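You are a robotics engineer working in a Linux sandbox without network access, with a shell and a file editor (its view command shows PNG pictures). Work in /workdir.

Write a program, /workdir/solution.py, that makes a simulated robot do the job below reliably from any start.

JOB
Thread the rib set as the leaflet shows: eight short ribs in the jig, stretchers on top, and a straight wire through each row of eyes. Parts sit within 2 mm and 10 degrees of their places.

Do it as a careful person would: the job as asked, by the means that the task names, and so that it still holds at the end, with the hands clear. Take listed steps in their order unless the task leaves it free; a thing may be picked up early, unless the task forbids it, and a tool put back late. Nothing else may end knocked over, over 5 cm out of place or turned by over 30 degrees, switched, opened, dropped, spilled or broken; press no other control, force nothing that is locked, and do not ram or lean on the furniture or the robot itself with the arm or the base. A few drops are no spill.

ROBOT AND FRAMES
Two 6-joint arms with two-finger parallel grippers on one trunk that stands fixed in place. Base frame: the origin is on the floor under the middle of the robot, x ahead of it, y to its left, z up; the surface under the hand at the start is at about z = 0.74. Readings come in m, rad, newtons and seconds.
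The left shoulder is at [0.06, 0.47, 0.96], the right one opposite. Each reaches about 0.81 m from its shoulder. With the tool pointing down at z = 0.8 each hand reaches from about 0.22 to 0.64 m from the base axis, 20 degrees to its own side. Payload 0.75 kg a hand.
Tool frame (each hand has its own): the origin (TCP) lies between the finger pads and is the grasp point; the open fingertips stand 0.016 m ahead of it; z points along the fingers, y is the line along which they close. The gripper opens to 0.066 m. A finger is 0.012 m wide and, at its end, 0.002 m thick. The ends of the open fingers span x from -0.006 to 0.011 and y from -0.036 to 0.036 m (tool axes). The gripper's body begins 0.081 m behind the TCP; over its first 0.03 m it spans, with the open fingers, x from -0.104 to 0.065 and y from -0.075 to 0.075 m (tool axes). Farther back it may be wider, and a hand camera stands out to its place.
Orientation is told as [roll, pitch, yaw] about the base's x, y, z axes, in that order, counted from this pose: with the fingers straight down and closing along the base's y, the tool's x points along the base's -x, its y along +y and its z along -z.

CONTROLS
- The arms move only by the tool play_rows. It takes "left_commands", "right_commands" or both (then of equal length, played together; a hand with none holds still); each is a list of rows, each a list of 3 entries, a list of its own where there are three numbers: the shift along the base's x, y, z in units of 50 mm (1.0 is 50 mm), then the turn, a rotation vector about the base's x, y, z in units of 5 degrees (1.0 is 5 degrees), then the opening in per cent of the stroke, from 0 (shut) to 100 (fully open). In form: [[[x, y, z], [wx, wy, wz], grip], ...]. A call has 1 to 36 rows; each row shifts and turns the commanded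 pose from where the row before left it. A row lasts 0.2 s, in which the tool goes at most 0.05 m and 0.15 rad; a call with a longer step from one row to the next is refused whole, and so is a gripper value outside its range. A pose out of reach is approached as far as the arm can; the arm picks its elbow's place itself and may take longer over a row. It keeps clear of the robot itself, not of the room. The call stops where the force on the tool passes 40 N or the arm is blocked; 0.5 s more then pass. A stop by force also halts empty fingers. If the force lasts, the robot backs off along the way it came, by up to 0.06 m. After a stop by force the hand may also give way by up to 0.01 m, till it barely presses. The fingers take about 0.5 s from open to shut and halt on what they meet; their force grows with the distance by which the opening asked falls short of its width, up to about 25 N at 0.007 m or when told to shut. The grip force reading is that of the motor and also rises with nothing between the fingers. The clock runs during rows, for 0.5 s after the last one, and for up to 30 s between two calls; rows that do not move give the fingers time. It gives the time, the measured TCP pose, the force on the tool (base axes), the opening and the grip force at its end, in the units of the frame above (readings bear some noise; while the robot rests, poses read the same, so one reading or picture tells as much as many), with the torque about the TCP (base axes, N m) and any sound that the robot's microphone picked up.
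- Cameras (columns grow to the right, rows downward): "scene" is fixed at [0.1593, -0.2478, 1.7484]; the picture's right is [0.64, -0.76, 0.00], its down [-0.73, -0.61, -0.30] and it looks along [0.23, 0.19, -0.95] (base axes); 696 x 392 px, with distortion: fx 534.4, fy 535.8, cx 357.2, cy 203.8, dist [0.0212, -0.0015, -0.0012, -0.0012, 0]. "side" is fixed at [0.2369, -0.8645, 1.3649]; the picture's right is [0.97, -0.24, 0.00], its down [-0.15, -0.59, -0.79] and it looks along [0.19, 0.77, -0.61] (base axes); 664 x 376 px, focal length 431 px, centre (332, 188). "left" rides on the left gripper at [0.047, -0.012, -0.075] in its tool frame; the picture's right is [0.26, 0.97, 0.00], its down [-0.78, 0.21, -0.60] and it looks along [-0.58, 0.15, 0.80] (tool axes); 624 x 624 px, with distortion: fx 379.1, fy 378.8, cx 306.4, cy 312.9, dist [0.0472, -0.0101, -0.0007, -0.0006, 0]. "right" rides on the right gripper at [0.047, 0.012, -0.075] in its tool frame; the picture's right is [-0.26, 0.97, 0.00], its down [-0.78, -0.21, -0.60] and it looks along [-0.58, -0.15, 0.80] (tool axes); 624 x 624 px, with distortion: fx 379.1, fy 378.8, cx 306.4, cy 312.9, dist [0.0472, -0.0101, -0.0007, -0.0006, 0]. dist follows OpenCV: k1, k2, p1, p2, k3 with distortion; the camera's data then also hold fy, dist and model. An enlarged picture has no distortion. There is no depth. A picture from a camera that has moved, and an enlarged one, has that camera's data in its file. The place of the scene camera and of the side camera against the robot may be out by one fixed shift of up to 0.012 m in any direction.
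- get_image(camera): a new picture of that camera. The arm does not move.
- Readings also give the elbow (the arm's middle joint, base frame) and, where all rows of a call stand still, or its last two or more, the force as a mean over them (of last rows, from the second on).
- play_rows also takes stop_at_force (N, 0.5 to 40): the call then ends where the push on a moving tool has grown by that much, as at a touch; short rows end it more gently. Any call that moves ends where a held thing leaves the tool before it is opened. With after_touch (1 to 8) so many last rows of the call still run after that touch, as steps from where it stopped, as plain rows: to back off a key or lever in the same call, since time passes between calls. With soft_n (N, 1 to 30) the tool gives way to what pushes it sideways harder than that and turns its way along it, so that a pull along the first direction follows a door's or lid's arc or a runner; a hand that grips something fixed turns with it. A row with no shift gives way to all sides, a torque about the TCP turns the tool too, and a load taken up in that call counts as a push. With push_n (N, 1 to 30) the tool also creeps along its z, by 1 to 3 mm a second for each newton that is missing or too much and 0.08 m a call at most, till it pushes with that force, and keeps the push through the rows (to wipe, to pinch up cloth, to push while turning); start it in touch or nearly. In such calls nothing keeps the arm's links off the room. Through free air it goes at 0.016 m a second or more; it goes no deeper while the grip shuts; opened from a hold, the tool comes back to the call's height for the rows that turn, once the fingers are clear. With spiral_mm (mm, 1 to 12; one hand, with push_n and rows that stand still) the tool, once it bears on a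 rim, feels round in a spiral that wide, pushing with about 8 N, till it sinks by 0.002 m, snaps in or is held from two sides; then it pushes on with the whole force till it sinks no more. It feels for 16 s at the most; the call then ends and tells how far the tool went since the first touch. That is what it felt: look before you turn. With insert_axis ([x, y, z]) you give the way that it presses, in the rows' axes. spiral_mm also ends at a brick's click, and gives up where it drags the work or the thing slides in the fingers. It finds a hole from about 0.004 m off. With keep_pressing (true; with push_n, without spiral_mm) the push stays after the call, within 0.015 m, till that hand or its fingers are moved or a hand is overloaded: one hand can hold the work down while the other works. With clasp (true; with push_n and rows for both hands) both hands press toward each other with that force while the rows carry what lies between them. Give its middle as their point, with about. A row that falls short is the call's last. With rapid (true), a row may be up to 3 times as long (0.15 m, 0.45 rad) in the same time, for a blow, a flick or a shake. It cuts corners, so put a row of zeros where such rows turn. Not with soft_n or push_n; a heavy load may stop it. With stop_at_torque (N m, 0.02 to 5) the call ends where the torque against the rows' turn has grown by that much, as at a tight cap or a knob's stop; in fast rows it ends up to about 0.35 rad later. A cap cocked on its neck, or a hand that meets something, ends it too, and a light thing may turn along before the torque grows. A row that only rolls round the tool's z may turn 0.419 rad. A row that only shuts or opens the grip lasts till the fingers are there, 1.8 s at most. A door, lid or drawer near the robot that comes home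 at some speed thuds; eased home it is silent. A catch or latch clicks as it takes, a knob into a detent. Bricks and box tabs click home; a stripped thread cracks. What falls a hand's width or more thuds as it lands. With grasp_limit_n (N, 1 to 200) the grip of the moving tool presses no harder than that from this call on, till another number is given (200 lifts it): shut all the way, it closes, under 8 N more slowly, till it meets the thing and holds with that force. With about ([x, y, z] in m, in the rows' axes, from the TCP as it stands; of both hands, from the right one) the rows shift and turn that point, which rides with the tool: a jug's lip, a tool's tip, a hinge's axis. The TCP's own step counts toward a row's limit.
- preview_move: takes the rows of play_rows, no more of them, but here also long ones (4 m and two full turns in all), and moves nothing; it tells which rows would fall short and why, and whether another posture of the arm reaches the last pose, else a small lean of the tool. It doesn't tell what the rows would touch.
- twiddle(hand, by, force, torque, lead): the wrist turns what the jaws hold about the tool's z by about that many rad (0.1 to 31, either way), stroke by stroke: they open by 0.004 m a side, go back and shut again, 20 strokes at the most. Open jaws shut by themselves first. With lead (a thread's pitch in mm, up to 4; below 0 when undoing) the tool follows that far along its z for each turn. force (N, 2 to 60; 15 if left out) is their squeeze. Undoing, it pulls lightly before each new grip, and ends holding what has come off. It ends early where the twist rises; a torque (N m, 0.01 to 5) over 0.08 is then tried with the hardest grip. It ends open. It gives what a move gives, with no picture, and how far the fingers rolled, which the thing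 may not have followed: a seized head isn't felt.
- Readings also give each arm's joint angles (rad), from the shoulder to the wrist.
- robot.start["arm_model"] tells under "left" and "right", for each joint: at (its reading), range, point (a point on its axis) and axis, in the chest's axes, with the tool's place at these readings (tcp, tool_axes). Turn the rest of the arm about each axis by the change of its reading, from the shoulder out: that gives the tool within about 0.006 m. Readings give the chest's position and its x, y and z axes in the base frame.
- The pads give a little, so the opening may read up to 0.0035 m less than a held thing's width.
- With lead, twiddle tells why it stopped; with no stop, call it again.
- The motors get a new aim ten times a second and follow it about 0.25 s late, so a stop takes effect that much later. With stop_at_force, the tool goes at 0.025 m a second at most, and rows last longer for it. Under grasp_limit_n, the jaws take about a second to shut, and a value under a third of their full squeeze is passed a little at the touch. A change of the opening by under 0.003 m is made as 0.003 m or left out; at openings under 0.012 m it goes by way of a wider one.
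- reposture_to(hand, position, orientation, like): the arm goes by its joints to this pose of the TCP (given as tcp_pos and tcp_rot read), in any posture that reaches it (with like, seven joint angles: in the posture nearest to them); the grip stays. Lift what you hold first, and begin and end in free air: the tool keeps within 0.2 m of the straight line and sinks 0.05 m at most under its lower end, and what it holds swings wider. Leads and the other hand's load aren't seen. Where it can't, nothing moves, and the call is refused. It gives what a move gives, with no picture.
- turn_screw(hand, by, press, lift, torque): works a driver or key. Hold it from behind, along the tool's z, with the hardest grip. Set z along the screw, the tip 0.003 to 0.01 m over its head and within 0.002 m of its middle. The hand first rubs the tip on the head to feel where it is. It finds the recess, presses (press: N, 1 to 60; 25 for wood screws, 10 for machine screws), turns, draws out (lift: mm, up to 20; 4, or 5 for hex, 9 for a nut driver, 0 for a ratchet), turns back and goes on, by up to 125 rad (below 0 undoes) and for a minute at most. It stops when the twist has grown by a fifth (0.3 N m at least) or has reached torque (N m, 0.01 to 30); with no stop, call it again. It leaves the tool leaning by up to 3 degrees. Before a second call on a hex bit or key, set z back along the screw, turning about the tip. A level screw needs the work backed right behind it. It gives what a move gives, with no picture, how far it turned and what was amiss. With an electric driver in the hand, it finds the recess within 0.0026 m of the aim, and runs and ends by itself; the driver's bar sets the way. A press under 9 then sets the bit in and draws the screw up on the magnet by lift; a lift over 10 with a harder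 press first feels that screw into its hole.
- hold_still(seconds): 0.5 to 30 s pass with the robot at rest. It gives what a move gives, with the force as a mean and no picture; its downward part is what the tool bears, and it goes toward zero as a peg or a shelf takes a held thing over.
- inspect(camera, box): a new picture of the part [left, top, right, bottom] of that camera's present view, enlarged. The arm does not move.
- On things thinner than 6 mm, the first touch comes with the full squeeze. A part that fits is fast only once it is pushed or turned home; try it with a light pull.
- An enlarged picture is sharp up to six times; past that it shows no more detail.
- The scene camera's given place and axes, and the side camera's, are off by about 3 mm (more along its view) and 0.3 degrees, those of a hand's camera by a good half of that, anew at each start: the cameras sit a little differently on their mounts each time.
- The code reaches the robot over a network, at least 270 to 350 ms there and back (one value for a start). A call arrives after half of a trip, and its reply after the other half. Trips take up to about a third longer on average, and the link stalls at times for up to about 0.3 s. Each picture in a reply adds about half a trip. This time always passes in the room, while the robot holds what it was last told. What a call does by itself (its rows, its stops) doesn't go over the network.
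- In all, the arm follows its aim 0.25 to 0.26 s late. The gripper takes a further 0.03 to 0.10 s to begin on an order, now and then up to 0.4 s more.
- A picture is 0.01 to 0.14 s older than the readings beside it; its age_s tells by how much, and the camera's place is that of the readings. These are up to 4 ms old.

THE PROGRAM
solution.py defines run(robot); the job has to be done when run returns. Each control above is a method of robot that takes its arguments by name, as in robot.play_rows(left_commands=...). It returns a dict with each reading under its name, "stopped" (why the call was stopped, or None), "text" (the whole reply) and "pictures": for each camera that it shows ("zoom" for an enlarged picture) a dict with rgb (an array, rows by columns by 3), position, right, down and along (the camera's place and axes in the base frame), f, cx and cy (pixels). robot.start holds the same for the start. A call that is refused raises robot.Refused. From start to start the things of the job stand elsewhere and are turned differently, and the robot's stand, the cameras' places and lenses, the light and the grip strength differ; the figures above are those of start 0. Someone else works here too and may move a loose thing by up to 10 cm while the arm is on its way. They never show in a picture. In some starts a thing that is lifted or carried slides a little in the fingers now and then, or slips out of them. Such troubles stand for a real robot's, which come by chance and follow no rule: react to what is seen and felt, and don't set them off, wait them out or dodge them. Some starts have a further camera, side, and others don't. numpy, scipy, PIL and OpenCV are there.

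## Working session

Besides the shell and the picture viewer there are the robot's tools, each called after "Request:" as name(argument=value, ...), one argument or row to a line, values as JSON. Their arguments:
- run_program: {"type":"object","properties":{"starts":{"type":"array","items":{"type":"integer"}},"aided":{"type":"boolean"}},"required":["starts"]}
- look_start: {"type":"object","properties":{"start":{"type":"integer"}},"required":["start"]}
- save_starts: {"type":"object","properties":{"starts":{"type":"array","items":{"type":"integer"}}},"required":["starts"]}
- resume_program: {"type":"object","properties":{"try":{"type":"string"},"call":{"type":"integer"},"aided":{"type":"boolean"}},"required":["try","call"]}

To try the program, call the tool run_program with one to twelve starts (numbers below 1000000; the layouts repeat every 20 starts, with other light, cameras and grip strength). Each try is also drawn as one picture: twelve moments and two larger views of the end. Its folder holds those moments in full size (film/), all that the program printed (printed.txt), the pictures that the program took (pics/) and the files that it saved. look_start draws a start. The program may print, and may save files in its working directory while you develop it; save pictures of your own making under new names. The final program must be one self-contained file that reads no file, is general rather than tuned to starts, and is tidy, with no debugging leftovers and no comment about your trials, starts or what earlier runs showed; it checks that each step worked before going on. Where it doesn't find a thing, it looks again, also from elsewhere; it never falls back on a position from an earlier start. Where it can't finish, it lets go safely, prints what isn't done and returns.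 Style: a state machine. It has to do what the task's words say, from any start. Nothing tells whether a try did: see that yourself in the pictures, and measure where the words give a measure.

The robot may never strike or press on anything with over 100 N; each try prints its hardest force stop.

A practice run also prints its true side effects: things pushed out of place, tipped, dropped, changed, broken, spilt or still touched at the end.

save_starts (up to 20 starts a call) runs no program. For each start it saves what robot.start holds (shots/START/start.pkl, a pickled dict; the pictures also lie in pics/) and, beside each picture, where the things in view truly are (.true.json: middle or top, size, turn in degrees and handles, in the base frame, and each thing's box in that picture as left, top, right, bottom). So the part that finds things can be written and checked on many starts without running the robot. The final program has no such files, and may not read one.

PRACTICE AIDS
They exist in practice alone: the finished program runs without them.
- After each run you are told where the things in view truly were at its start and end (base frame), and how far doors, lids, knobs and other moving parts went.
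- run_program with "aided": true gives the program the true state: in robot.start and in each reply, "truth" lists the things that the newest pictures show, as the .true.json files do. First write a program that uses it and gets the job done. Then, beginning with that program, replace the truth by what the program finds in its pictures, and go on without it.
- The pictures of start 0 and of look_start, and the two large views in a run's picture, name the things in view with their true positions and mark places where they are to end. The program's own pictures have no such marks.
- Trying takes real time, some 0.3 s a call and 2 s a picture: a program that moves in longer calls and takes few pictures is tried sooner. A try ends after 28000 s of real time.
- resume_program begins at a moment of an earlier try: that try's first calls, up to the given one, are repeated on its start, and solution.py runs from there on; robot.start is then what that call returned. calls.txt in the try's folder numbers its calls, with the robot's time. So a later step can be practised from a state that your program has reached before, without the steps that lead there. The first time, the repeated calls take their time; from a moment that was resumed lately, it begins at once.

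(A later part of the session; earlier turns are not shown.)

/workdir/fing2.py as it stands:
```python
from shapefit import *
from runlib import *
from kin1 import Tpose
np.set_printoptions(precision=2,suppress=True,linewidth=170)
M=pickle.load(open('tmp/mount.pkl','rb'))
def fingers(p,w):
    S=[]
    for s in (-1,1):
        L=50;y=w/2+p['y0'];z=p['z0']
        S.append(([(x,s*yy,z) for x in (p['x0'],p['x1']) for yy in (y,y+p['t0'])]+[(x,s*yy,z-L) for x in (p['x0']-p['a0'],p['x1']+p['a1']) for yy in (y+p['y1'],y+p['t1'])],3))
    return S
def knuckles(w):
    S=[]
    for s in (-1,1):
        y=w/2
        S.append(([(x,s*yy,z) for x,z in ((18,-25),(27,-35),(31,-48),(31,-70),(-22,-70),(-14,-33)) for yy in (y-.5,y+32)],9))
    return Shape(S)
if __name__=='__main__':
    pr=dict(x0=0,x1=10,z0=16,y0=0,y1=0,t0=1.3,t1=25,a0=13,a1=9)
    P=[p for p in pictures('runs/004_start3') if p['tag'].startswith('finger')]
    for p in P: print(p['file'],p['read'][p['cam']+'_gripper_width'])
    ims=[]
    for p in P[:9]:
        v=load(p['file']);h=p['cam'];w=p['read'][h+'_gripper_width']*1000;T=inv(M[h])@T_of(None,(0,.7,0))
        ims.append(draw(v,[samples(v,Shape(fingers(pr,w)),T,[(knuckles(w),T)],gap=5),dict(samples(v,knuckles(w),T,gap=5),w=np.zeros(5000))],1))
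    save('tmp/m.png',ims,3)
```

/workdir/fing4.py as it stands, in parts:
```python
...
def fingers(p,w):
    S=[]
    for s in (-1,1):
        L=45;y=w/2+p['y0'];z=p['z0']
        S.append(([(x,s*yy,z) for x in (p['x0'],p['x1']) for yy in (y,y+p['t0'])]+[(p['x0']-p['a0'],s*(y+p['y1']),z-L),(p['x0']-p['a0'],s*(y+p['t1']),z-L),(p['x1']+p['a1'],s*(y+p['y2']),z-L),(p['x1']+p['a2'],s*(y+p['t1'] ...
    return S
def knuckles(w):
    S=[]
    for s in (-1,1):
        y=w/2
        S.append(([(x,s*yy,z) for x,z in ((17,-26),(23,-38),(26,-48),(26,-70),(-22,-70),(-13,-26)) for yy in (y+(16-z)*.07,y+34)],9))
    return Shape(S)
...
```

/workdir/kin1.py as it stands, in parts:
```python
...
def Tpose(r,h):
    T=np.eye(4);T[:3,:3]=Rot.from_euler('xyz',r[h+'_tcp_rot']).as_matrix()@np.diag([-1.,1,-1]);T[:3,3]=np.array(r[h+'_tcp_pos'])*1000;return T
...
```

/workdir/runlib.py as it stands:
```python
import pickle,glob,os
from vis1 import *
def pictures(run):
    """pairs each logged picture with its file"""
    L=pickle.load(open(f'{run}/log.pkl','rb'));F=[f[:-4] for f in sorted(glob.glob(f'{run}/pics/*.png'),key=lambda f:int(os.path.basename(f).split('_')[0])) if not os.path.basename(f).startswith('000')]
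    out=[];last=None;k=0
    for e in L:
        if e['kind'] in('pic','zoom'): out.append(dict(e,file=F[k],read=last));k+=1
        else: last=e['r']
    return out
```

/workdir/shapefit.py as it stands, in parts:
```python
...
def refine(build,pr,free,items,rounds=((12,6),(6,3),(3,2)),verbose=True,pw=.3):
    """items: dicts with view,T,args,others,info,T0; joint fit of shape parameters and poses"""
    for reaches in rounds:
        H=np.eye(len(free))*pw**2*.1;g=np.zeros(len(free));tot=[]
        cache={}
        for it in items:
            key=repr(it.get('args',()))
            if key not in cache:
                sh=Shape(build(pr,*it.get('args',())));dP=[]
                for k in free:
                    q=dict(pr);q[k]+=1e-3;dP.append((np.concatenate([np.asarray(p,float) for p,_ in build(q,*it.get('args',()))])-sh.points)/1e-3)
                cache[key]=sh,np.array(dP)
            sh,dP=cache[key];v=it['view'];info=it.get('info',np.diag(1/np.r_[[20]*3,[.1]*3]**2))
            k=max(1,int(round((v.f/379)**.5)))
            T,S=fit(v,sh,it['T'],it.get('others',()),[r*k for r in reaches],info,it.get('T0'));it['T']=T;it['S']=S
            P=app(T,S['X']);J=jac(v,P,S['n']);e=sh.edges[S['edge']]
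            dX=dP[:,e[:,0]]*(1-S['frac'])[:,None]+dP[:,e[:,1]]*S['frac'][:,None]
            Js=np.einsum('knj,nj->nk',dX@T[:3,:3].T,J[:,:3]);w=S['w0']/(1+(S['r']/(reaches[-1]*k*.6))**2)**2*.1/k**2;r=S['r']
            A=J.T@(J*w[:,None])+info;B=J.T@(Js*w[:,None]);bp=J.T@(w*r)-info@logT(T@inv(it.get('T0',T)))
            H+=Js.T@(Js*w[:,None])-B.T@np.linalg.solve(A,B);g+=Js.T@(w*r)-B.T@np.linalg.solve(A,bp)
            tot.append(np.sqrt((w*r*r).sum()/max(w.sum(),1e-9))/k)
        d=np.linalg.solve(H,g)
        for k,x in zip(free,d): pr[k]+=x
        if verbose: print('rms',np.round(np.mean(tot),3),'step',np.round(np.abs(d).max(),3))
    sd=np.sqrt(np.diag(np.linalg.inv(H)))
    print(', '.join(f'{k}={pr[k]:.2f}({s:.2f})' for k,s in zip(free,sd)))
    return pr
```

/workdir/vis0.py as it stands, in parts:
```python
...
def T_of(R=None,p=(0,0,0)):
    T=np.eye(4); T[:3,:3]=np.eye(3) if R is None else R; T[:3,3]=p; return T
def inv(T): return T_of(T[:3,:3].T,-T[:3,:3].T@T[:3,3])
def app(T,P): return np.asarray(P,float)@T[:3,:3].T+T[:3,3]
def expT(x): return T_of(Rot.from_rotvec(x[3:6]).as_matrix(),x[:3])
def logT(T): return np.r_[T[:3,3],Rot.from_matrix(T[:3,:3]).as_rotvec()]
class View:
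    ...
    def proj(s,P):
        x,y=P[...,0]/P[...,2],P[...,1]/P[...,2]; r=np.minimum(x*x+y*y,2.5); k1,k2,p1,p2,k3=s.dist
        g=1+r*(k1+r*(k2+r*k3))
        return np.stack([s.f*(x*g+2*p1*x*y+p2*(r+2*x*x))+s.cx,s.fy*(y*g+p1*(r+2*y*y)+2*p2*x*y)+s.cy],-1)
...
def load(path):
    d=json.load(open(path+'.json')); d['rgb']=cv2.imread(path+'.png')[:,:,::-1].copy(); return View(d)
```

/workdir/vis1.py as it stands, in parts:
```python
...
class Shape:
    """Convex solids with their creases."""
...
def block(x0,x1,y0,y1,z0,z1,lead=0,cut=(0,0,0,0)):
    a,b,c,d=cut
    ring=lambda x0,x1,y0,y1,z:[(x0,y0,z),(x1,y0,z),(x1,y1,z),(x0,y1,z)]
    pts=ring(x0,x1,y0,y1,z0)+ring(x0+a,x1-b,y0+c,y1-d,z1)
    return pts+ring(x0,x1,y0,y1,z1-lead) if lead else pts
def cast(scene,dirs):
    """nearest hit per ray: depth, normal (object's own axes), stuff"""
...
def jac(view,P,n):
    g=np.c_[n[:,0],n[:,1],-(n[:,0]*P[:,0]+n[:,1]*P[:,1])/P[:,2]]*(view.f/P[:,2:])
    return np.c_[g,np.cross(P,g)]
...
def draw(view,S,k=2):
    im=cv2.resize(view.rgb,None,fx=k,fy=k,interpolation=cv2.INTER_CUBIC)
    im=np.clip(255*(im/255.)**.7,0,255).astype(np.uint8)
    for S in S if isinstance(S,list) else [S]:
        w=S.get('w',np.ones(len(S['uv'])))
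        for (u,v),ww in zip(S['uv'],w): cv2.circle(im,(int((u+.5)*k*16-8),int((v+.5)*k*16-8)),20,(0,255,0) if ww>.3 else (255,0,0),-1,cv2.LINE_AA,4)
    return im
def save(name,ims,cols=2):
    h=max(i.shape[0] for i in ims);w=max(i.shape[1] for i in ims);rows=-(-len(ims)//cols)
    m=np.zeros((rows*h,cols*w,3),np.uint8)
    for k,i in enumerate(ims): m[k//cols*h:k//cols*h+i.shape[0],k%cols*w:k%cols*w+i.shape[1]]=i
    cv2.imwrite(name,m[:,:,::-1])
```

View /workdir/tmp/m.png

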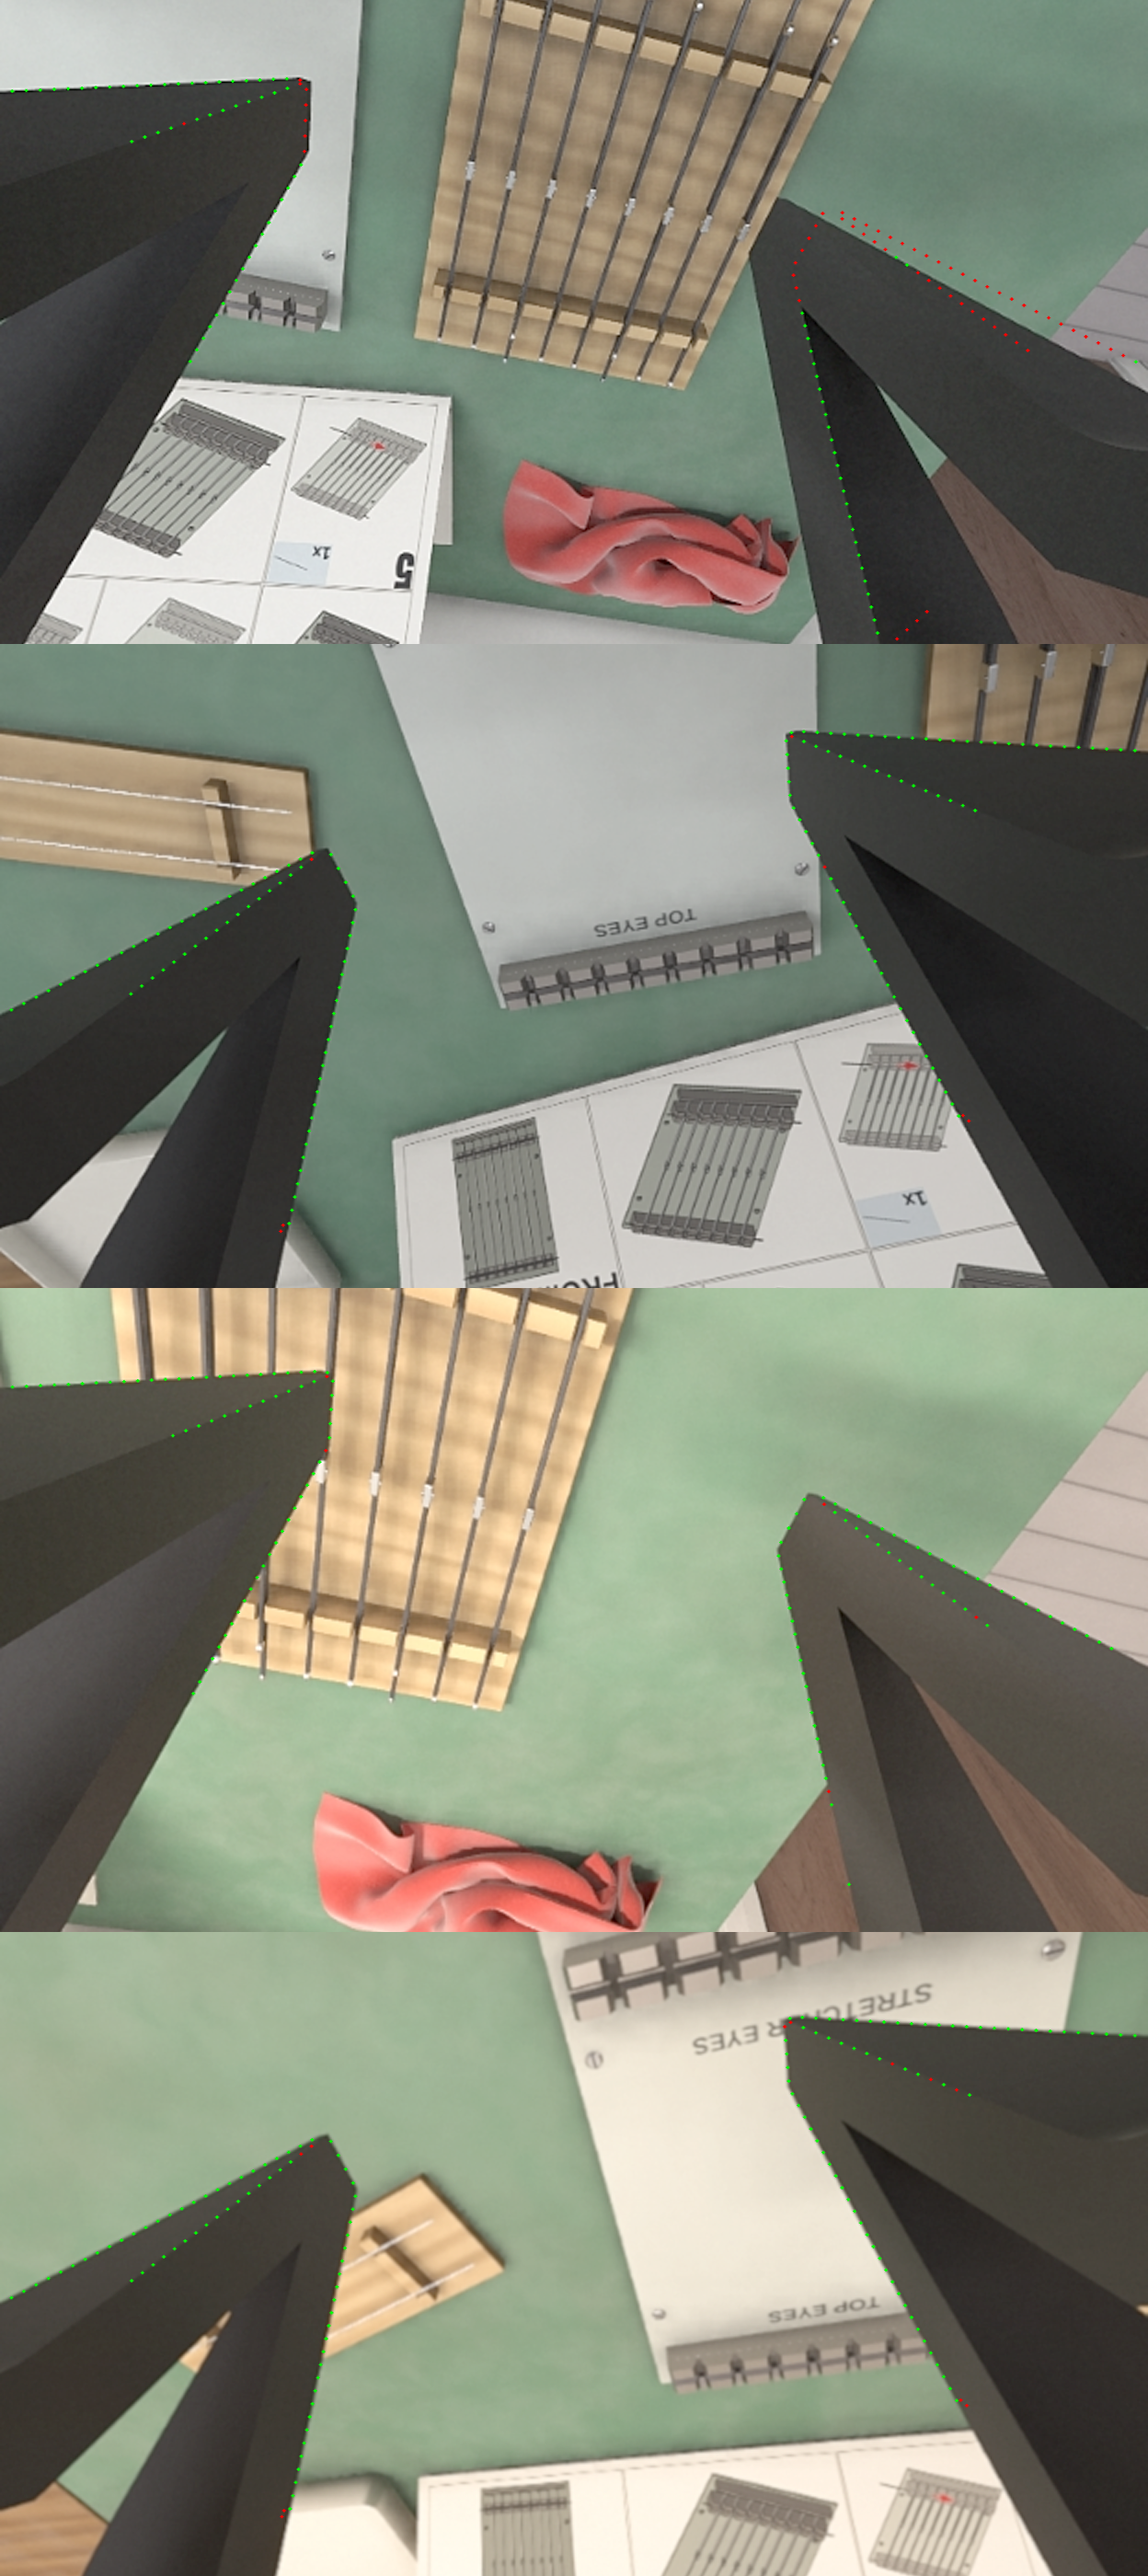

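```bash
cd /workdir && cat > vis2.py <<'EOF'
from vis0 import *
from vis1 import Shape,block,cast,jac,draw,save
NOTHING,PLATE,COMB,FINGER,WOOD,ROD,METAL,WIRE,_,MASK=range(10)
LIGHT=np.ones(3)/3**.5;WARM=np.array([2,-1,-1])/6**.5
def contrast_table():
    t=np.zeros((10,10,3))
    for other in range(10):
        t[ROD,other]=LIGHT;t[other,ROD]=-LIGHT
    for other in range(10):
        t[other,WIRE]=LIGHT;t[WIRE,other]=-LIGHT
        t[FINGER,other]=LIGHT;t[other,FINGER]=-LIGHT
    t[NOTHING,WOOD]=WARM;t[WOOD,NOTHING]=-WARM
    return t
CONTRAST=contrast_table()
USE=np.ones((10,10),bool);USE[MASK]=USE[:,MASK]=False
for k in (FINGER,ROD,METAL,WIRE): USE[k,k]=False
USE[FINGER,ROD]=USE[ROD,FINGER]=False
def samples(view,shape,T,others=(),gap=7,clear=1.5):
    A=app(T,shape.points[shape.edges[:,0]]);B=app(T,shape.points[shape.edges[:,1]])
    lo=np.zeros(len(A));hi=np.ones(len(A))
    l,r,u,d=(4-view.cx)/view.f,(view.w-5-view.cx)/view.f,(4-view.cy)/view.fy,(view.h-5-view.cy)/view.fy
    for pl,off in (((0,0,1),-15),((1,0,-l),0),((-1,0,r),0),((0,1,-u),0),((0,-1,d),0)):
        a=A@pl+off;b=B@pl+off;t=a/np.where(a==b,1e-9,a-b)
        lo=np.where((a<0)&(b>=0),np.maximum(lo,t),lo);hi=np.where((b<0)&(a>=0),np.minimum(hi,t),hi);hi[(a<0)&(b<0)]=-1
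    e=np.flatnonzero(hi>lo);A,B,lo,hi=A[e],B[e],lo[e],hi[e]
    a=A+(B-A)*lo[:,None];b=A+(B-A)*hi[:,None]
    span=(b[:,:2]/b[:,2:]-a[:,:2]/a[:,2:])*view.f;length=np.linalg.norm(span,axis=1)
    count=np.where(length>4,np.maximum(1,np.floor(length/gap)),0).astype(int)
    i=np.repeat(np.arange(len(e)),count)
    s=(np.arange(len(i))-np.repeat(np.cumsum(count)-count,count)+.5)/count[i]
    s=s*a[i,2]/(s*a[i,2]+(1-s)*b[i,2]);frac=lo[i]+(hi-lo)[i]*s
    P=A[i]+(B-A)[i]*frac[:,None];tan=span[i]/length[i,None];nrm=np.c_[-tan[:,1],tan[:,0]]
    ray=P/P[:,2:];side=np.c_[nrm,np.zeros(len(P))]/view.f
    dep,nor,stuff=cast([(shape,T),*others],np.concatenate([ray+side*o for o in (-clear,-.02,.02,clear)]))
    dep=dep.reshape(4,-1);nor=nor.reshape(4,-1,3);stuff=stuff.reshape(4,-1)
    same=lambda p,q:(stuff[p]==stuff[q])&((np.abs(nor[p]-nor[q]).sum(1)<.3)|~USE[stuff[p],stuff[p]])
    keep=(np.abs(np.minimum(dep[1],dep[2])-P[:,2])<.5)&~same(1,2)&same(0,1)&same(2,3)&USE[stuff[1],stuff[2]]
    uv=view.proj(P);keep&=(uv>3).all(1)&(uv[:,0]<view.w-4)&(uv[:,1]<view.h-4)
    return dict(edge=e[i][keep],frac=frac[keep],X=app(inv(T),P[keep]),uv=uv[keep],n=nrm[keep],stuff=stuff[1:3,keep].T)
def profiles(view,S,reach):
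    if not hasattr(view,'tone'): view.tone=np.log(cv2.GaussianBlur(view.rgb.astype(np.float32),(0,0),.7)+60)
    uv,n=S['uv'],S['n'];o=np.arange(-reach-2,reach+3,dtype=np.float32);t=np.c_[n[:,1],-n[:,0]];prof=0
    for k in (-2,0,2):
        q=((uv+k*t)[:,None]+o[None,:,None]*n[:,None]).astype(np.float32)
        prof=prof+cv2.remap(view.tone,q[...,0],q[...,1],cv2.INTER_LINEAR,borderMode=cv2.BORDER_REPLICATE)/3
    diff=prof[:,2:]-prof[:,:-2];want=CONTRAST[S['stuff'][:,0],S['stuff'][:,1]]
    return np.where(want.any(1)[:,None],np.einsum('ijk,ik->ij',diff,want),np.linalg.norm(diff,axis=2))/1.73
def peaks(g,reach,top=4):
    mid=g[:,1:-1];strength=np.where((mid>g[:,:-2])&(mid>=g[:,2:]),mid,0)
    order=np.argsort(-strength,1)[:,:top];rows=np.arange(len(g))[:,None]
    a,b,c=g[rows,order],g[rows,order+1],g[rows,order+2]
    return order-reach+np.clip(.5*(a-c)/np.minimum(a-2*b+c,-1e-6),-.5,.5),np.clip((strength[rows,order]-.012)/.04,0,1)
def search(view,S,T,cov,reach,rng=np.random.default_rng(0)):
    """Best pose within the spread cov, by cross-entropy search over the edge scores."""
    g=profiles(view,S,reach);mid=g[:,1:-1]
    score=np.where((mid>g[:,:-2])&(mid>=g[:,2:]),np.sqrt(np.clip((mid-.012)/.12,0,1)),0).astype(np.float32)
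    pick=rng.permutation(len(score))[:350];score=score[pick]
    J=jac(view,app(T,S['X'][pick]),S['n'][pick]);root=np.linalg.cholesky(cov);K=(J@root).astype(np.float32)
    cols=np.arange(score.shape[1]);rows=np.arange(len(score))*score.shape[1]
    pool=rng.normal(size=(1500,6))*1.2
    for blur in np.geomspace(max(reach/5,1.5),1.2,7):
        soft=(score[:,None,:]*np.exp(-.5*((cols[:,None]-cols)/blur)**2).astype(np.float32)).max(2);soft-=soft.mean(1,keepdims=True)*.7;soft[:,[0,-1]]=0
        at=np.clip(np.rint(pool.astype(np.float32)@K.T).astype(int)+reach,0,2*reach)
        value=soft.ravel()[at+rows].mean(1)-.002*(pool**2).sum(1);elite=pool[np.argsort(-value)[:40]]
        step=np.linalg.cholesky(np.linalg.inv(K.T@K/len(K)/(.45*blur)**2+np.eye(6)*4))
        pool=np.r_[elite,np.repeat(elite,20,0)+rng.normal(size=(800,6))@step.T]
    return expT(root@elite[0])@T
def fit(view,shape,T,others=(),reaches=(6,3),info=None,T0=None,wide=0):
    T0=T if T0 is None else T0
    if info is None: info=np.diag(1/np.r_[[20]*3,[.1]*3]**2)
    if wide:
        T=search(view,samples(view,shape,T,others),T,np.linalg.inv(info),wide)
    for reach in reaches:
        S=samples(view,shape,T,others)
        if len(S['uv'])<3: S.update(r=np.zeros(len(S['uv'])),w=np.zeros(len(S['uv'])),w0=np.zeros(len(S['uv'])));return T,S
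        at,good=peaks(profiles(view,S,reach),reach)
        for scale in np.maximum(np.array([.7,.5,.35,.25,.2])*reach,1):
            P=app(T,S['X']);r=at-((view.proj(P)-S['uv'])*S['n']).sum(1)[:,None]
            w=good/(1+(r/scale)**2)**2;k=w.argmax(1);rows=np.arange(len(k));r=r[rows,k];w=w[rows,k]
            J=jac(view,P,S['n']);H=J.T@(J*w[:,None])*.3+info
            T=expT(np.linalg.solve(H,J.T@(w*r)*.3-info@logT(T@inv(T0))))@T
    S.update(r=r,w=w,w0=good[rows,k],H=H)
    return T,S
def refine(build,pr,free,items,rounds=((6,3),(4,3),(3,)),verbose=True,pw=.3):
    for reaches in rounds:
        H=np.eye(len(free))*pw**2;g=np.zeros(len(free));tot=[];cache={}
        for it in items:
            key=repr(it.get('args',()))
            if key not in cache:
                sh=Shape(build(pr,*it.get('args',())));dP=[]
                for k in free:
                    q=dict(pr);q[k]+=1e-3;dP.append((np.concatenate([np.asarray(p,float) for p,_ in build(q,*it.get('args',()))])-sh.points)/1e-3)
                cache[key]=sh,np.array(dP)
            sh,dP=cache[key];v=it['view'];info=it.get('info',np.diag(1/np.r_[[20]*3,[.1]*3]**2))
            k=max(1,int(round((v.f/379)**.5)))
            T,S=fit(v,sh,it['T'],it.get('others',()),[r*k for r in reaches],info,it.get('T0'));it['T']=T;it['S']=S
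            R=reaches[0]*k;at,good=peaks(profiles(v,S,R),R);w=good/(1+(at/(R*.5))**2)**2;j=w.argmax(1);rows=np.arange(len(j));r=at[rows,j];w=w[rows,j]*.3/k
            P=app(T,S['X']);J=jac(v,P,S['n']);e=sh.edges[S['edge']]
            dX=dP[:,e[:,0]]*(1-S['frac'])[:,None]+dP[:,e[:,1]]*S['frac'][:,None]
            Js=np.einsum('knj,nj->nk',dX@T[:3,:3].T,J[:,:3])
            A=J.T@(J*w[:,None])+info;B=J.T@(Js*w[:,None]);bp=J.T@(w*r)-info@logT(T@inv(it.get('T0',T)))
            H+=Js.T@(Js*w[:,None])-B.T@np.linalg.solve(A,B);g+=Js.T@(w*r)-B.T@np.linalg.solve(A,bp)
            tot.append(S['w'].mean())
        d=np.linalg.solve(H,g)
        for k,x in zip(free,d): pr[k]+=x
        if verbose: print('w',np.round(np.mean(tot),3),'step',np.round(np.abs(d).max(),3),end=' | ')
    sd=np.sqrt(np.diag(np.linalg.inv(H)))
    print('\n'+', '.join(f'{k}={pr[k]:.2f}({s:.2f})' for k,s in zip(free,sd)))
    return pr
EOF
cat > fing6.py <<'EOF'
from vis2 import *
import pickle,time
from runlib import pictures
from kin1 import Tpose
from fing4 import fingers,knuckles,M
np.set_printoptions(precision=2,suppress=True,linewidth=170)
pr={'x0': -0.89, 'x1': 9.14, 'z0': 16.57, 'y0': 0.11, 'y1': 4.08, 'y2': 4.8, 't0': 1.46, 't1': 21.71, 'a0': 15.42, 'a1': 8.59, 'a2': 8.86}
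info=np.diag(1/np.r_[1.2,1.2,2.5,[.003]*3]**2)
for h in M: M[h][2,3]=-74.9
items=[]
def add(v,h,w,name):
    T0=inv(M[h]);o=[(knuckles(w),T0)];T,S=fit(v,Shape(fingers(pr,w)),T0,o,info=info,wide=int(22*v.f/379))
    items.append(dict(view=v,T=T,T0=T0,args=(w,),others=o,info=info,h=h,name=name))
for p in pictures('runs/004_start3'):
    if p['tag'].startswith('finger') and p['tag']!='finger 0' and p['kind']=='pic': add(load(p['file']),p['cam'],p['read'][p['cam']+'_gripper_width']*1000,p['file'][-9:])
t=time.time()
for s in range(20):
    st=pickle.load(open(f'shots/{s}/start.pkl','rb'))
    for h in ('left','right'): add(View(st['pictures'][h]),h,66.,s)
print((time.time()-t)/40)
refine(fingers,pr,list(pr),items,((6,3),(4,),(4,),(3,),(3,)),pw=.2)
D=[]
for it in items:
    m=inv(it['T']);h=it['h'];D.append(m[:3,3]-M[h][:3,3])
    print(it['name'],h,m[:3,3]-M[h][:3,3],np.degrees(logT(m@inv(M[h]))[3:]),round(it['S']['w'].mean(),2),end='\n' if h=='right' else ' | ')
D=np.array(D[-40:]);print(D[::2].mean(0),D[1::2].mean(0),D.std(0))
print({k:round(float(v),2) for k,v in pr.items()})
EOF
python fing6.py
```

```text
0.027216017246246338
w 0.934 step 0.623 | w 0.934 step 0.702 | w 0.935 step 1.28 | w 0.437 step 1.454 | w 0.703 step 3.304 | 
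x0=-1.63(0.42), x1=7.98(0.32), z0=18.24(0.58), y0=-0.24(0.16), y1=4.09(0.24), y2=6.84(2.75), t0=1.66(0.24), t1=21.96(0.70), a0=15.61(0.53), a1=8.14(4.97), a2=8.80(0.22)
/146_left left [-1.32 -0.35  0.62] [0.01 0.02 0.02] 0.45 | /149_left left [-1.5  -0.51 -1.23] [-0.01 -0.07 -0.01] 0.82 | /151_left left [-1.2  -0.59 -1.73] [-0.02 -0.1   0.01] 0.83 | /154_left left [-1.02 -0.63 -1.93] [ 0.   -0.1   0.02] 0.73 | /157_left left [-2.12 -0.03  0.6 ] [ 0.02 -0.05 -0.  ] 0.6 | 338_right right [ 0.22  0.82 -1.32] [-0.07 -0.07  0.06] 0.66
340_right right [ 0.54  0.82 -2.  ] [-0.   -0.08  0.01] 0.75
342_right right [ 0.84  0.9  -2.59] [ 0.01 -0.09 -0.01] 0.77
344_right right [ 0.76  0.84 -2.16] [-0.02 -0.09 -0.01] 0.7
346_right right [-0.17  0.37  0.  ] [ 0.01 -0.04 -0.01] 0.6
0 left [ 1.04  2.82 -1.06] [-0.09 -0.03 -0.02] 0.67 | 0 right [ 1.09  0.91 -1.23] [-0.04  0.   -0.03] 0.71
1 left [ 1.07  1.14 -3.1 ] [ 0.01 -0.05 -0.1 ] 0.67 | 1 right [-1.49  0.54  0.54] [-0.01 -0.02 -0.03] 0.76
2 left [-0.45 -0.4   2.32] [ 0.05 -0.02 -0.03] 0.66 | 2 right [ 1.1   1.   -1.76] [-0.07 -0.02  0.08] 0.79
3 left [-1.69 -0.44 -0.78] [ 0.04 -0.07 -0.04] 0.74 | 3 right [ 0.15  0.84 -1.17] [-0.08 -0.06  0.08] 0.68
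4 left [ 0.86 -0.42 -1.42] [ 0.05 -0.07 -0.09] 0.72 | 4 right [-0.46 -0.23  0.51] [-0.05 -0.03  0.12] 0.71
5 left [ 0.62 -1.05 -1.52] [ 0.02 -0.01  0.05] 0.74 | 5 right [-1.97 -0.45  2.31] [ 0.    0.   -0.03] 0.65
6 left [ 1.59 -1.17 -1.66] [ 0.07 -0.03 -0.05] 0.69 | 6 right [ 2.57  1.38 -3.82] [-0.05 -0.03  0.08] 0.75
7 left [ 0.86 -1.58 -4.32] [ 0.03 -0.07  0.03] 0.68 | 7 right [-0.06  0.4  -4.4 ] [-0.04 -0.09  0.04] 0.68
8 left [ 1.8   1.09 -3.68] [ 0.   -0.04 -0.16] 0.73 | 8 right [ 2.27  0.13 -3.68] [-0.05 -0.02  0.16] 0.75
9 left [ 2.1  -0.32 -3.13] [ 0.02 -0.02 -0.02] 0.73 | 9 right [ 1.97  1.73 -3.27] [-0.06 -0.03  0.02] 0.72
10 left [ 2.17 -1.72 -4.15] [ 0.01 -0.04  0.11] 0.71 | 10 right [-0.25  1.   -1.31] [-0.04 -0.05 -0.01] 0.76
11 left [ 2.59 -0.72 -6.4 ] [-0.01 -0.11  0.01] 0.71 | 11 right [-0.41 -1.39  0.73] [-0.   -0.02  0.05] 0.68
12 left [-0.13 -1.19 -2.27] [ 0.06 -0.05 -0.03] 0.73 | 12 right [-2.43 -1.23  2.13] [-0.06 -0.08  0.16] 0.59
13 left [ 2.55 -0.43 -4.13] [ 0.01 -0.05 -0.  ] 0.7 | 13 right [ 3.9   0.61 -3.93] [-0.02 -0.01  0.07] 0.72
14 left [ 3.91 -2.18 -4.52] [0.04 0.01 0.02] 0.7 | 14 right [-0.79  0.23 -2.52] [ 0.03 -0.07 -0.07] 0.75
15 left [-0.09  0.12 -0.22] [ 0.03 -0.01 -0.05] 0.72 | 15 right [ 4.13  0.96 -5.4 ] [-0.04  0.04  0.1 ] 0.76
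16 left [-0.1  -0.61 -0.62] [ 0.13 -0.03 -0.17] 0.63 | 16 right [ 0.73  0.73 -1.95] [-0.03 -0.01 -0.  ] 0.74
17 left [ 1.17 -0.82 -3.66] [ 0.01 -0.09  0.03] 0.73 | 17 right [-2.92  0.39 -0.17] [-0.01 -0.07  0.  ] 0.6
18 left [ 1.42  0.17 -2.15] [-0.01 -0.06  0.01] 0.66 | 18 right [-0.13  0.21 -1.73] [-0.1  -0.07  0.19] 0.67
19 left [ 0.88  1.08 -4.12] [-0.03 -0.07 -0.04] 0.7 | 19 right [ 0.85  1.35 -1.22] [-0.04 -0.03  0.05] 0.78
[ 1.11 -0.33 -2.53] [ 0.39  0.46 -1.57] [1.62 1.05 2.06]
{'x0': -1.63, 'x1': 7.98, 'z0': 18.24, 'y0': -0.24, 'y1': 4.09, 'y2': 6.84, 't0': 1.66, 't1': 21.96, 'a0': 15.61, 'a1': 8.14, 'a2': 8.8}
```

```bash
cd /workdir && sed -i "s/refine(fingers,pr,list(pr),items,((6,3),(4,),(4,),(3,),(3,)),pw=.2)/refine(fingers,pr,['x0','x1','z0','y0','y1','t0','t1','a0'],items,((6,3),(4,),(4,),(3,),(3,)),pw=1)/" fing6.py && python fing6.py
```

```text
0.0243111789226532
w 0.934 step 0.533 | w 0.932 step 0.481 | w 0.933 step 0.86 | w 0.754 step 1.024 | w 0.834 step 1.404 | 
x0=-2.10(0.28), x1=8.05(0.26), z0=17.30(0.35), y0=0.02(0.07), y1=4.47(0.15), t0=1.40(0.39), t1=21.82(0.32), a0=16.21(0.37)
/146_left left [-1.69 -0.38  0.45] [ 0.01  0.05 -0.04] 0.84 | /149_left left [-1.74 -0.36  0.35] [ 0.03  0.1  -0.04] 0.82 | /151_left left [-1.69 -0.36  0.18] [ 0.04  0.11 -0.02] 0.81 | /154_left left [-1.77 -0.27  0.5 ] [ 0.06  0.1  -0.  ] 0.8 | /157_left left [-1.78 -0.31  0.66] [ 0.02  0.08 -0.01] 0.77 | 338_right right [ 0.31  0.71 -0.49] [-0.02  0.07  0.05] 0.87
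340_right right [ 0.28  0.68 -0.59] [-0.04  0.11  0.05] 0.88
342_right right [ 0.38  0.68 -0.79] [-0.04  0.11  0.04] 0.87
344_right right [ 0.15  0.55 -0.12] [-0.05  0.1   0.01] 0.84
346_right right [ 0.2   0.59 -0.15] [-0.02  0.09  0.02] 0.83
0 left [1.12 2.97 0.01] [-0.14  0.08  0.02] 0.78 | 0 right [ 1.09  0.83 -0.15] [-0.04  0.14 -0.01] 0.83
1 left [ 1.2   1.29 -2.27] [-0.04  0.08 -0.07] 0.83 | 1 right [-1.53  0.45  2.08] [-0.02  0.09 -0.01] 0.85
2 left [-0.19 -0.18  2.9 ] [-0.    0.09  0.03] 0.77 | 2 right [ 1.07  0.94 -0.47] [-0.07  0.09  0.09] 0.88
3 left [-1.65 -0.33  0.39] [ 0.07  0.04 -0.05] 0.83 | 3 right [ 0.28  0.7  -0.42] [-0.03  0.08  0.06] 0.87
4 left [ 0.87 -0.33 -0.36] [ 0.    0.06 -0.08] 0.9 | 4 right [-0.4  -0.37  1.55] [-0.01  0.1   0.09] 0.85
5 left [ 0.65 -0.99 -0.42] [-0.03  0.11  0.05] 0.84 | 5 right [-1.92 -0.55  3.58] [ 0.02  0.1  -0.01] 0.77
6 left [ 1.58 -1.1  -0.53] [ 0.05  0.09 -0.06] 0.88 | 6 right [ 2.56  1.29 -2.7 ] [-0.02  0.1   0.08] 0.83
7 left [ 0.88 -1.51 -3.3 ] [0.02 0.06 0.01] 0.84 | 7 right [ 0.03  0.28 -3.53] [-0.    0.05  0.04] 0.85
8 left [ 1.79  1.2  -2.47] [-0.01  0.07 -0.15] 0.86 | 8 right [ 2.25  0.02 -2.49] [-0.04  0.1   0.15] 0.84
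9 left [ 2.12 -0.26 -2.12] [-0.03  0.12 -0.02] 0.84 | 9 right [ 1.9   1.67 -2.04] [-0.06  0.11  0.04] 0.83
10 left [ 2.2  -1.64 -3.24] [-0.03  0.11  0.09] 0.82 | 10 right [-0.26  0.93 -0.09] [-0.    0.07  0.  ] 0.86
11 left [ 2.62 -0.63 -5.54] [-0.06  0.04  0.02] 0.89 | 11 right [-0.31 -1.54  1.72] [0.05 0.11 0.02] 0.84
12 left [-0.11 -1.13 -1.21] [ 0.03  0.07 -0.05] 0.86 | 12 right [-2.1  -1.51  2.7 ] [-0.03 -0.01  0.1 ] 0.82
13 left [ 2.56 -0.36 -3.17] [-0.01  0.08 -0.02] 0.88 | 13 right [ 3.86  0.55 -2.75] [-0.01  0.11  0.09] 0.87
14 left [ 3.89 -2.1  -3.48] [0.04 0.13 0.  ] 0.83 | 14 right [-0.74  0.12 -1.32] [ 0.05  0.04 -0.06] 0.8
15 left [-0.04  0.23  0.91] [-0.    0.11 -0.04] 0.85 | 15 right [ 4.18  0.84 -4.21] [-0.01  0.12  0.07] 0.75
16 left [ 0.06 -0.45  0.09] [ 0.11  0.1  -0.14] 0.81 | 16 right [ 0.78  0.66 -0.93] [ 0.02  0.12 -0.  ] 0.81
17 left [ 1.24 -0.74 -2.77] [-0.03  0.04  0.03] 0.83 | 17 right [-2.92  0.27  1.15] [ 0.03  0.04 -0.03] 0.81
18 left [ 1.48  0.28 -1.13] [-0.06  0.06  0.03] 0.78 | 18 right [-0.05  0.09 -0.81] [-0.05  0.06  0.17] 0.86
19 left [ 0.95  1.18 -3.18] [-0.09  0.06 -0.02] 0.84 | 19 right [0.81 1.26 0.11] [-0.02  0.09  0.05] 0.81
[ 1.16 -0.23 -1.54] [ 0.43  0.35 -0.45] [1.59 1.04 2.07]
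{'x0': -2.1, 'x1': 8.05, 'z0': 17.3, 'y0': 0.02, 'y1': 4.47, 'y2': 4.8, 't0': 1.4, 't1': 21.82, 'a0': 16.21, 'a1': 8.59, 'a2': 8.86}
```

```bash
cd /workdir && python - <<'EOF'
s=open('vis2.py').read()
s=s.replace("            tot.append(S['w'].mean())\n        d=np.linalg.solve(H,g)\n","            tot.append(S['w'].mean());it['upd']=(A,B,bp)\n        d=np.linalg.solve(H,g)\n        for it in items:\n            A,B,bp=it['upd'];it['T']=expT(np.linalg.solve(A,bp-B@d))@it['T']\n")
open('vis2.py','w').write(s)
EOF
python fing6.py | tail -32
```

```text
0.023042184114456177
w 0.934 step 0.533 | w 0.942 step 0.093 | w 0.941 step 0.036 | w 0.941 step 0.052 | w 0.942 step 0.031 | 
x0=-1.42(0.25), x1=8.52(0.24), z0=16.73(0.35), y0=0.03(0.07), y1=4.36(0.08), t0=1.71(0.16), t1=21.88(0.16), a0=15.97(0.17)
/146_left left [-2.13 -0.33  1.15] [ 0.02 -0.02 -0.04] 0.95 | /149_left left [-2.14 -0.32  1.16] [ 0.03 -0.01 -0.02] 0.96 | /151_left left [-2.12 -0.32  1.17] [ 0.03 -0.01 -0.01] 0.97 | /154_left left [-2.04 -0.35  1.04] [ 0.02 -0.01  0.01] 0.96 | /157_left left [-1.77 -0.45  0.41] [ 0.01 -0.01  0.02] 0.96 | 338_right right [-0.09  0.64  0.23] [-0.02 -0.03  0.03] 0.94
340_right right [-0.08  0.62  0.24] [-0.03 -0.02  0.02] 0.96
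342_right right [-0.04  0.63  0.2 ] [-0.03 -0.02  0.01] 0.96
344_right right [-0.19  0.59  0.58] [-0.01 -0.02 -0.01] 0.94
346_right right [ 0.11  0.69 -0.04] [-0.   -0.02 -0.02] 0.97
0 left [0.66 3.01 0.71] [-0.13  0.02  0.02] 0.93 | 0 right [0.65 0.74 0.6 ] [-0.06  0.06 -0.03] 0.94
1 left [ 0.77  1.34 -1.58] [-0.03  0.   -0.06] 0.93 | 1 right [-1.99  0.39  2.81] [-0.02  0.02 -0.03] 0.98
2 left [-0.65 -0.14  3.56] [0.02 0.02 0.02] 0.95 | 2 right [0.64 0.87 0.23] [-0.08  0.02  0.08] 0.94
3 left [-2.1  -0.28  1.11] [ 0.07 -0.03 -0.04] 0.92 | 3 right [-0.14  0.65  0.3 ] [-0.03 -0.01  0.05] 0.96
4 left [ 0.47 -0.29  0.34] [ 0.01 -0.03 -0.07] 0.93 | 4 right [-0.84 -0.4   2.25] [-0.01  0.02  0.09] 0.95
5 left [ 0.2  -0.92  0.3 ] [-0.03  0.04  0.07] 0.95 | 5 right [-2.39 -0.6   4.21] [ 0.03  0.06 -0.05] 0.93
6 left [ 1.16 -1.02  0.22] [ 0.07 -0.   -0.05] 0.95 | 6 right [ 2.14  1.23 -2.  ] [-0.02  0.02  0.07] 0.94
7 left [ 0.46 -1.43 -2.59] [ 0.02 -0.02  0.04] 0.92 | 7 right [-0.41  0.21 -2.83] [-0.01 -0.03  0.02] 0.96
8 left [ 1.37  1.24 -1.73] [ 0.   -0.02 -0.15] 0.95 | 8 right [ 1.81 -0.04 -1.76] [-0.05  0.03  0.15] 0.95
9 left [ 1.71 -0.19 -1.38] [-0.03  0.03  0.  ] 0.94 | 9 right [ 1.48  1.6  -1.31] [-0.07  0.02  0.02] 0.93
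10 left [ 1.78 -1.54 -2.51] [-0.04  0.03  0.13] 0.94 | 10 right [-0.69  0.85  0.59] [-0.01  0.   -0.02] 0.95
11 left [ 2.24 -0.56 -4.82] [-0.05 -0.07  0.04] 0.93 | 11 right [-0.76 -1.59  2.42] [0.05 0.03 0.01] 0.95
12 left [-0.53 -1.05 -0.5 ] [ 0.05 -0.   -0.03] 0.94 | 12 right [-2.56 -1.55  3.37] [-0.05 -0.08  0.11] 0.92
13 left [ 2.14 -0.28 -2.43] [-0.01 -0.01  0.01] 0.91 | 13 right [ 3.43  0.47 -1.99] [-0.01  0.02  0.07] 0.95
14 left [ 3.48 -2.01 -2.76] [0.05 0.05 0.02] 0.93 | 14 right [-1.18  0.05 -0.66] [ 0.05 -0.02 -0.09] 0.96
15 left [-0.49  0.28  1.58] [ 0.01  0.04 -0.03] 0.95 | 15 right [ 3.68  0.8  -3.57] [-0.03  0.09  0.09] 0.9
16 left [-0.41 -0.39  0.86] [ 0.13  0.03 -0.14] 0.91 | 16 right [ 0.33  0.58 -0.19] [ 0.01  0.05 -0.02] 0.94
17 left [ 0.82 -0.66 -2.07] [-0.01 -0.04  0.04] 0.91 | 17 right [-3.37  0.21  1.8 ] [ 0.03 -0.01 -0.06] 0.94
18 left [ 1.06  0.33 -0.41] [-0.05 -0.03  0.04] 0.92 | 18 right [-0.48  0.03 -0.07] [-0.06 -0.03  0.16] 0.95
19 left [ 0.52  1.23 -2.51] [-0.09 -0.02 -0.01] 0.93 | 19 right [0.37 1.24 0.8 ] [-0.01  0.02  0.05] 0.92
[ 0.73 -0.17 -0.83] [-0.01  0.29  0.25] [1.6  1.02 2.06]
{'x0': -1.42, 'x1': 8.52, 'z0': 16.73, 'y0': 0.03, 'y1': 4.36, 'y2': 4.8, 't0': 1.71, 't1': 21.88, 'a0': 15.97, 'a1': 8.59, 'a2': 8.86}
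```

```bash
cd /workdir && cat > models.py <<'EOF'
from vis2 import *
import pickle
from runlib import pictures
from kin1 import Tpose,Rz
from fing4 import fingers,M
np.set_printoptions(precision=2,suppress=True,linewidth=170)
for h in M: M[h][2,3]=-74.9
FP={'x0': -1.42, 'x1': 8.52, 'z0': 16.73, 'y0': 0.03, 'y1': 4.36, 'y2': 4.8, 't0': 1.71, 't1': 21.88, 'a0': 15.97, 'a1': 8.59, 'a2': 8.86}
def knuckles(w):
    return [([(x,s*yy,z) for x,z in ((17,-26),(23.5,-38),(26.5,-48),(26.5,-70),(-28,-70),(-17,-26)) for yy in (w/2+(16-z)*.085,w/2+34)],9) for s in (-1,1)]
def handmask(w):
    return Shape([(p,9) for p,_ in fingers(dict(FP,x0=-1.9,x1=9,z0=17.2,y0=-.4,t0=2.5,t1=22.7),w)]+knuckles(w))
def calib(v,h,w=66.):
    T0=inv(M[h]);T,S=fit(v,Shape(fingers(FP,w)),T0,[(Shape(knuckles(w)),T0)],info=np.diag(1/np.r_[1.2,1.2,2.5,[.003]*3]**2),wide=22);return inv(T)
def rod(x0,x1,y,z,ry,rz,n=8):
    a=(np.arange(n)+.5)*2*np.pi/n;k=1/np.cos(np.pi/n)
    return [(x,y+ry*k*np.cos(t),z+rz*k*np.sin(t)) for x in (x0,x1) for t in a]
def ring(x,y,z,r,hw,n=12):
    a=np.arange(n)*2*np.pi/n
    return [(x+r*np.cos(t),y+s,z+r*np.sin(t)) for s in (-hw,hw) for t in a]
RP=dict(rz=1.5,ry=1.5,sz=5.6,srz=1.3,sry=1.3,xe=135,xs=-115,re=3.4,we=1.4,xt=-144.5,xt1=-140,rt=1.6,jx0=-6,jx1=6,jz0=-2.5,jz1=8,jw=2)
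def rib(p):
    return [(rod(p['xt1'],p['xe']-p['re']+.3,0,0,p['ry'],p['rz']),ROD),(rod(p['xs']+p['re']-.3,p['jx0'],0,p['sz'],p['sry'],p['srz']),ROD),
            (ring(p['xe'],0,0,p['re'],p['we']),METAL),(ring(p['xs'],0,p['sz'],p['re'],p['we']),METAL),(rod(p['xt'],p['xt1'],0,0,p['rt'],p['rt']),METAL),
            (block(p['jx0'],p['jx1'],-p['jw'],p['jw'],p['jz0'],p['jz1']),METAL)]
HP=dict(hb=8,hx=95,hw=5,hL=95,hz=29,hs=2.2,hf=20,hl=1,hc=1,zr=21.5,x0=0,HX=150,HY=102.5)
def holder(p,ribs=(1,1,-1,1,1,-1,1,1)):
    S=[(block(-p['HX'],p['HX'],-p['HY'],p['HY'],0,p['hb']),WOOD)];ys=(np.arange(8)-3.5)*24
    for x in (-p['hx'],p['hx']):
        S.append((block(x-p['hw'],x+p['hw'],-p['hL'],p['hL'],p['hb'],p['hf']),WOOD))
        for a,b in zip(np.r_[-p['hL'],ys+p['hs']],np.r_[ys-p['hs'],p['hL']]): S.append((block(x-p['hw'],x+p['hw'],a,b,p['hf'],p['hz']),WOOD))
    for y,s in zip(ys,ribs):
        if s: S+=[((np.array(q)+(p['x0'],0,0))*(s,s,1)+(0,y,p['zr']),k) for q,k in rib(p)]
    return S
WP=dict(WX=115,WY=37.5,wb=8,wx=70,ww=4,wL=28,wz=21,ws=1.2,wf=18,wy=18,wr=.6,wzr=18.6)
def wireholder(p,wires=(1,1)):
    S=[(block(-p['WX'],p['WX'],-p['WY'],p['WY'],0,p['wb']),WOOD)];ys=np.array([-1,1])*p['wy']
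    for x in (-p['wx'],p['wx']):
        S.append((block(x-p['ww'],x+p['ww'],-p['wL'],p['wL'],p['wb'],p['wf']),WOOD))
        for a,b in zip(np.r_[-p['wL'],ys+p['ws']],np.r_[ys-p['ws'],p['wL']]): S.append((block(x-p['ww'],x+p['ww'],a,b,p['wf'],p['wz']),WOOD))
    for y,s in zip(ys,wires):
        if s: S.append((rod(-108,108,y,p['wzr'],p['wr'],p['wr']),WIRE))
    return S
def spread(T,mm,rad,centre=None):
    """information matrix (camera frame twist) of an error about the camera"""
    return np.diag(1/np.r_[[mm]*3,[rad]*3]**2)
EOF
cat > hold1.py <<'EOF'
from models import *
P=pictures('runs/004_start3');pr=dict(RP,**HP)
mount={h:calib(load([p for p in P if p['tag']=='finger 100' and p['cam']==h][0]['file']),h) for h in M}
Th=T_of(None,(410,295,740));items=[];hm=handmask(66.)
for p in P:
    if p['tag']=='holder':
        v=load(p['file']);h=p['cam'];T=inv(Tpose(p['read'],h)@mount[h])@Th;o=[(hm,inv(mount[h]))]
        T,S=fit(v,Shape(holder(pr)),T,o,wide=45,info=spread(T,6,.04));T,S=fit(v,Shape(holder(pr)),T,o,wide=12,info=spread(T,3,.01));items.append(dict(view=v,T=T,others=o,S=S));print(p['file'],S['w'].mean())
save('tmp/m.png',[draw(it['view'],it['S'],1) for it in items],3)
EOF
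python hold1.py
```

```text
runs/004_start3/pics/190_left 0.6659551980170637
runs/004_start3/pics/192_left 0.5551398989187128
runs/004_start3/pics/194_left 0.5744591104476866
runs/004_start3/pics/196_left 0.6513090149524255
runs/004_start3/pics/199_left 0.5836774927034291
runs/004_start3/pics/201_left 0.6521101233547478
runs/004_start3/pics/203_left 0.6150179730769227
runs/004_start3/pics/205_left 0.7104310058514728
```

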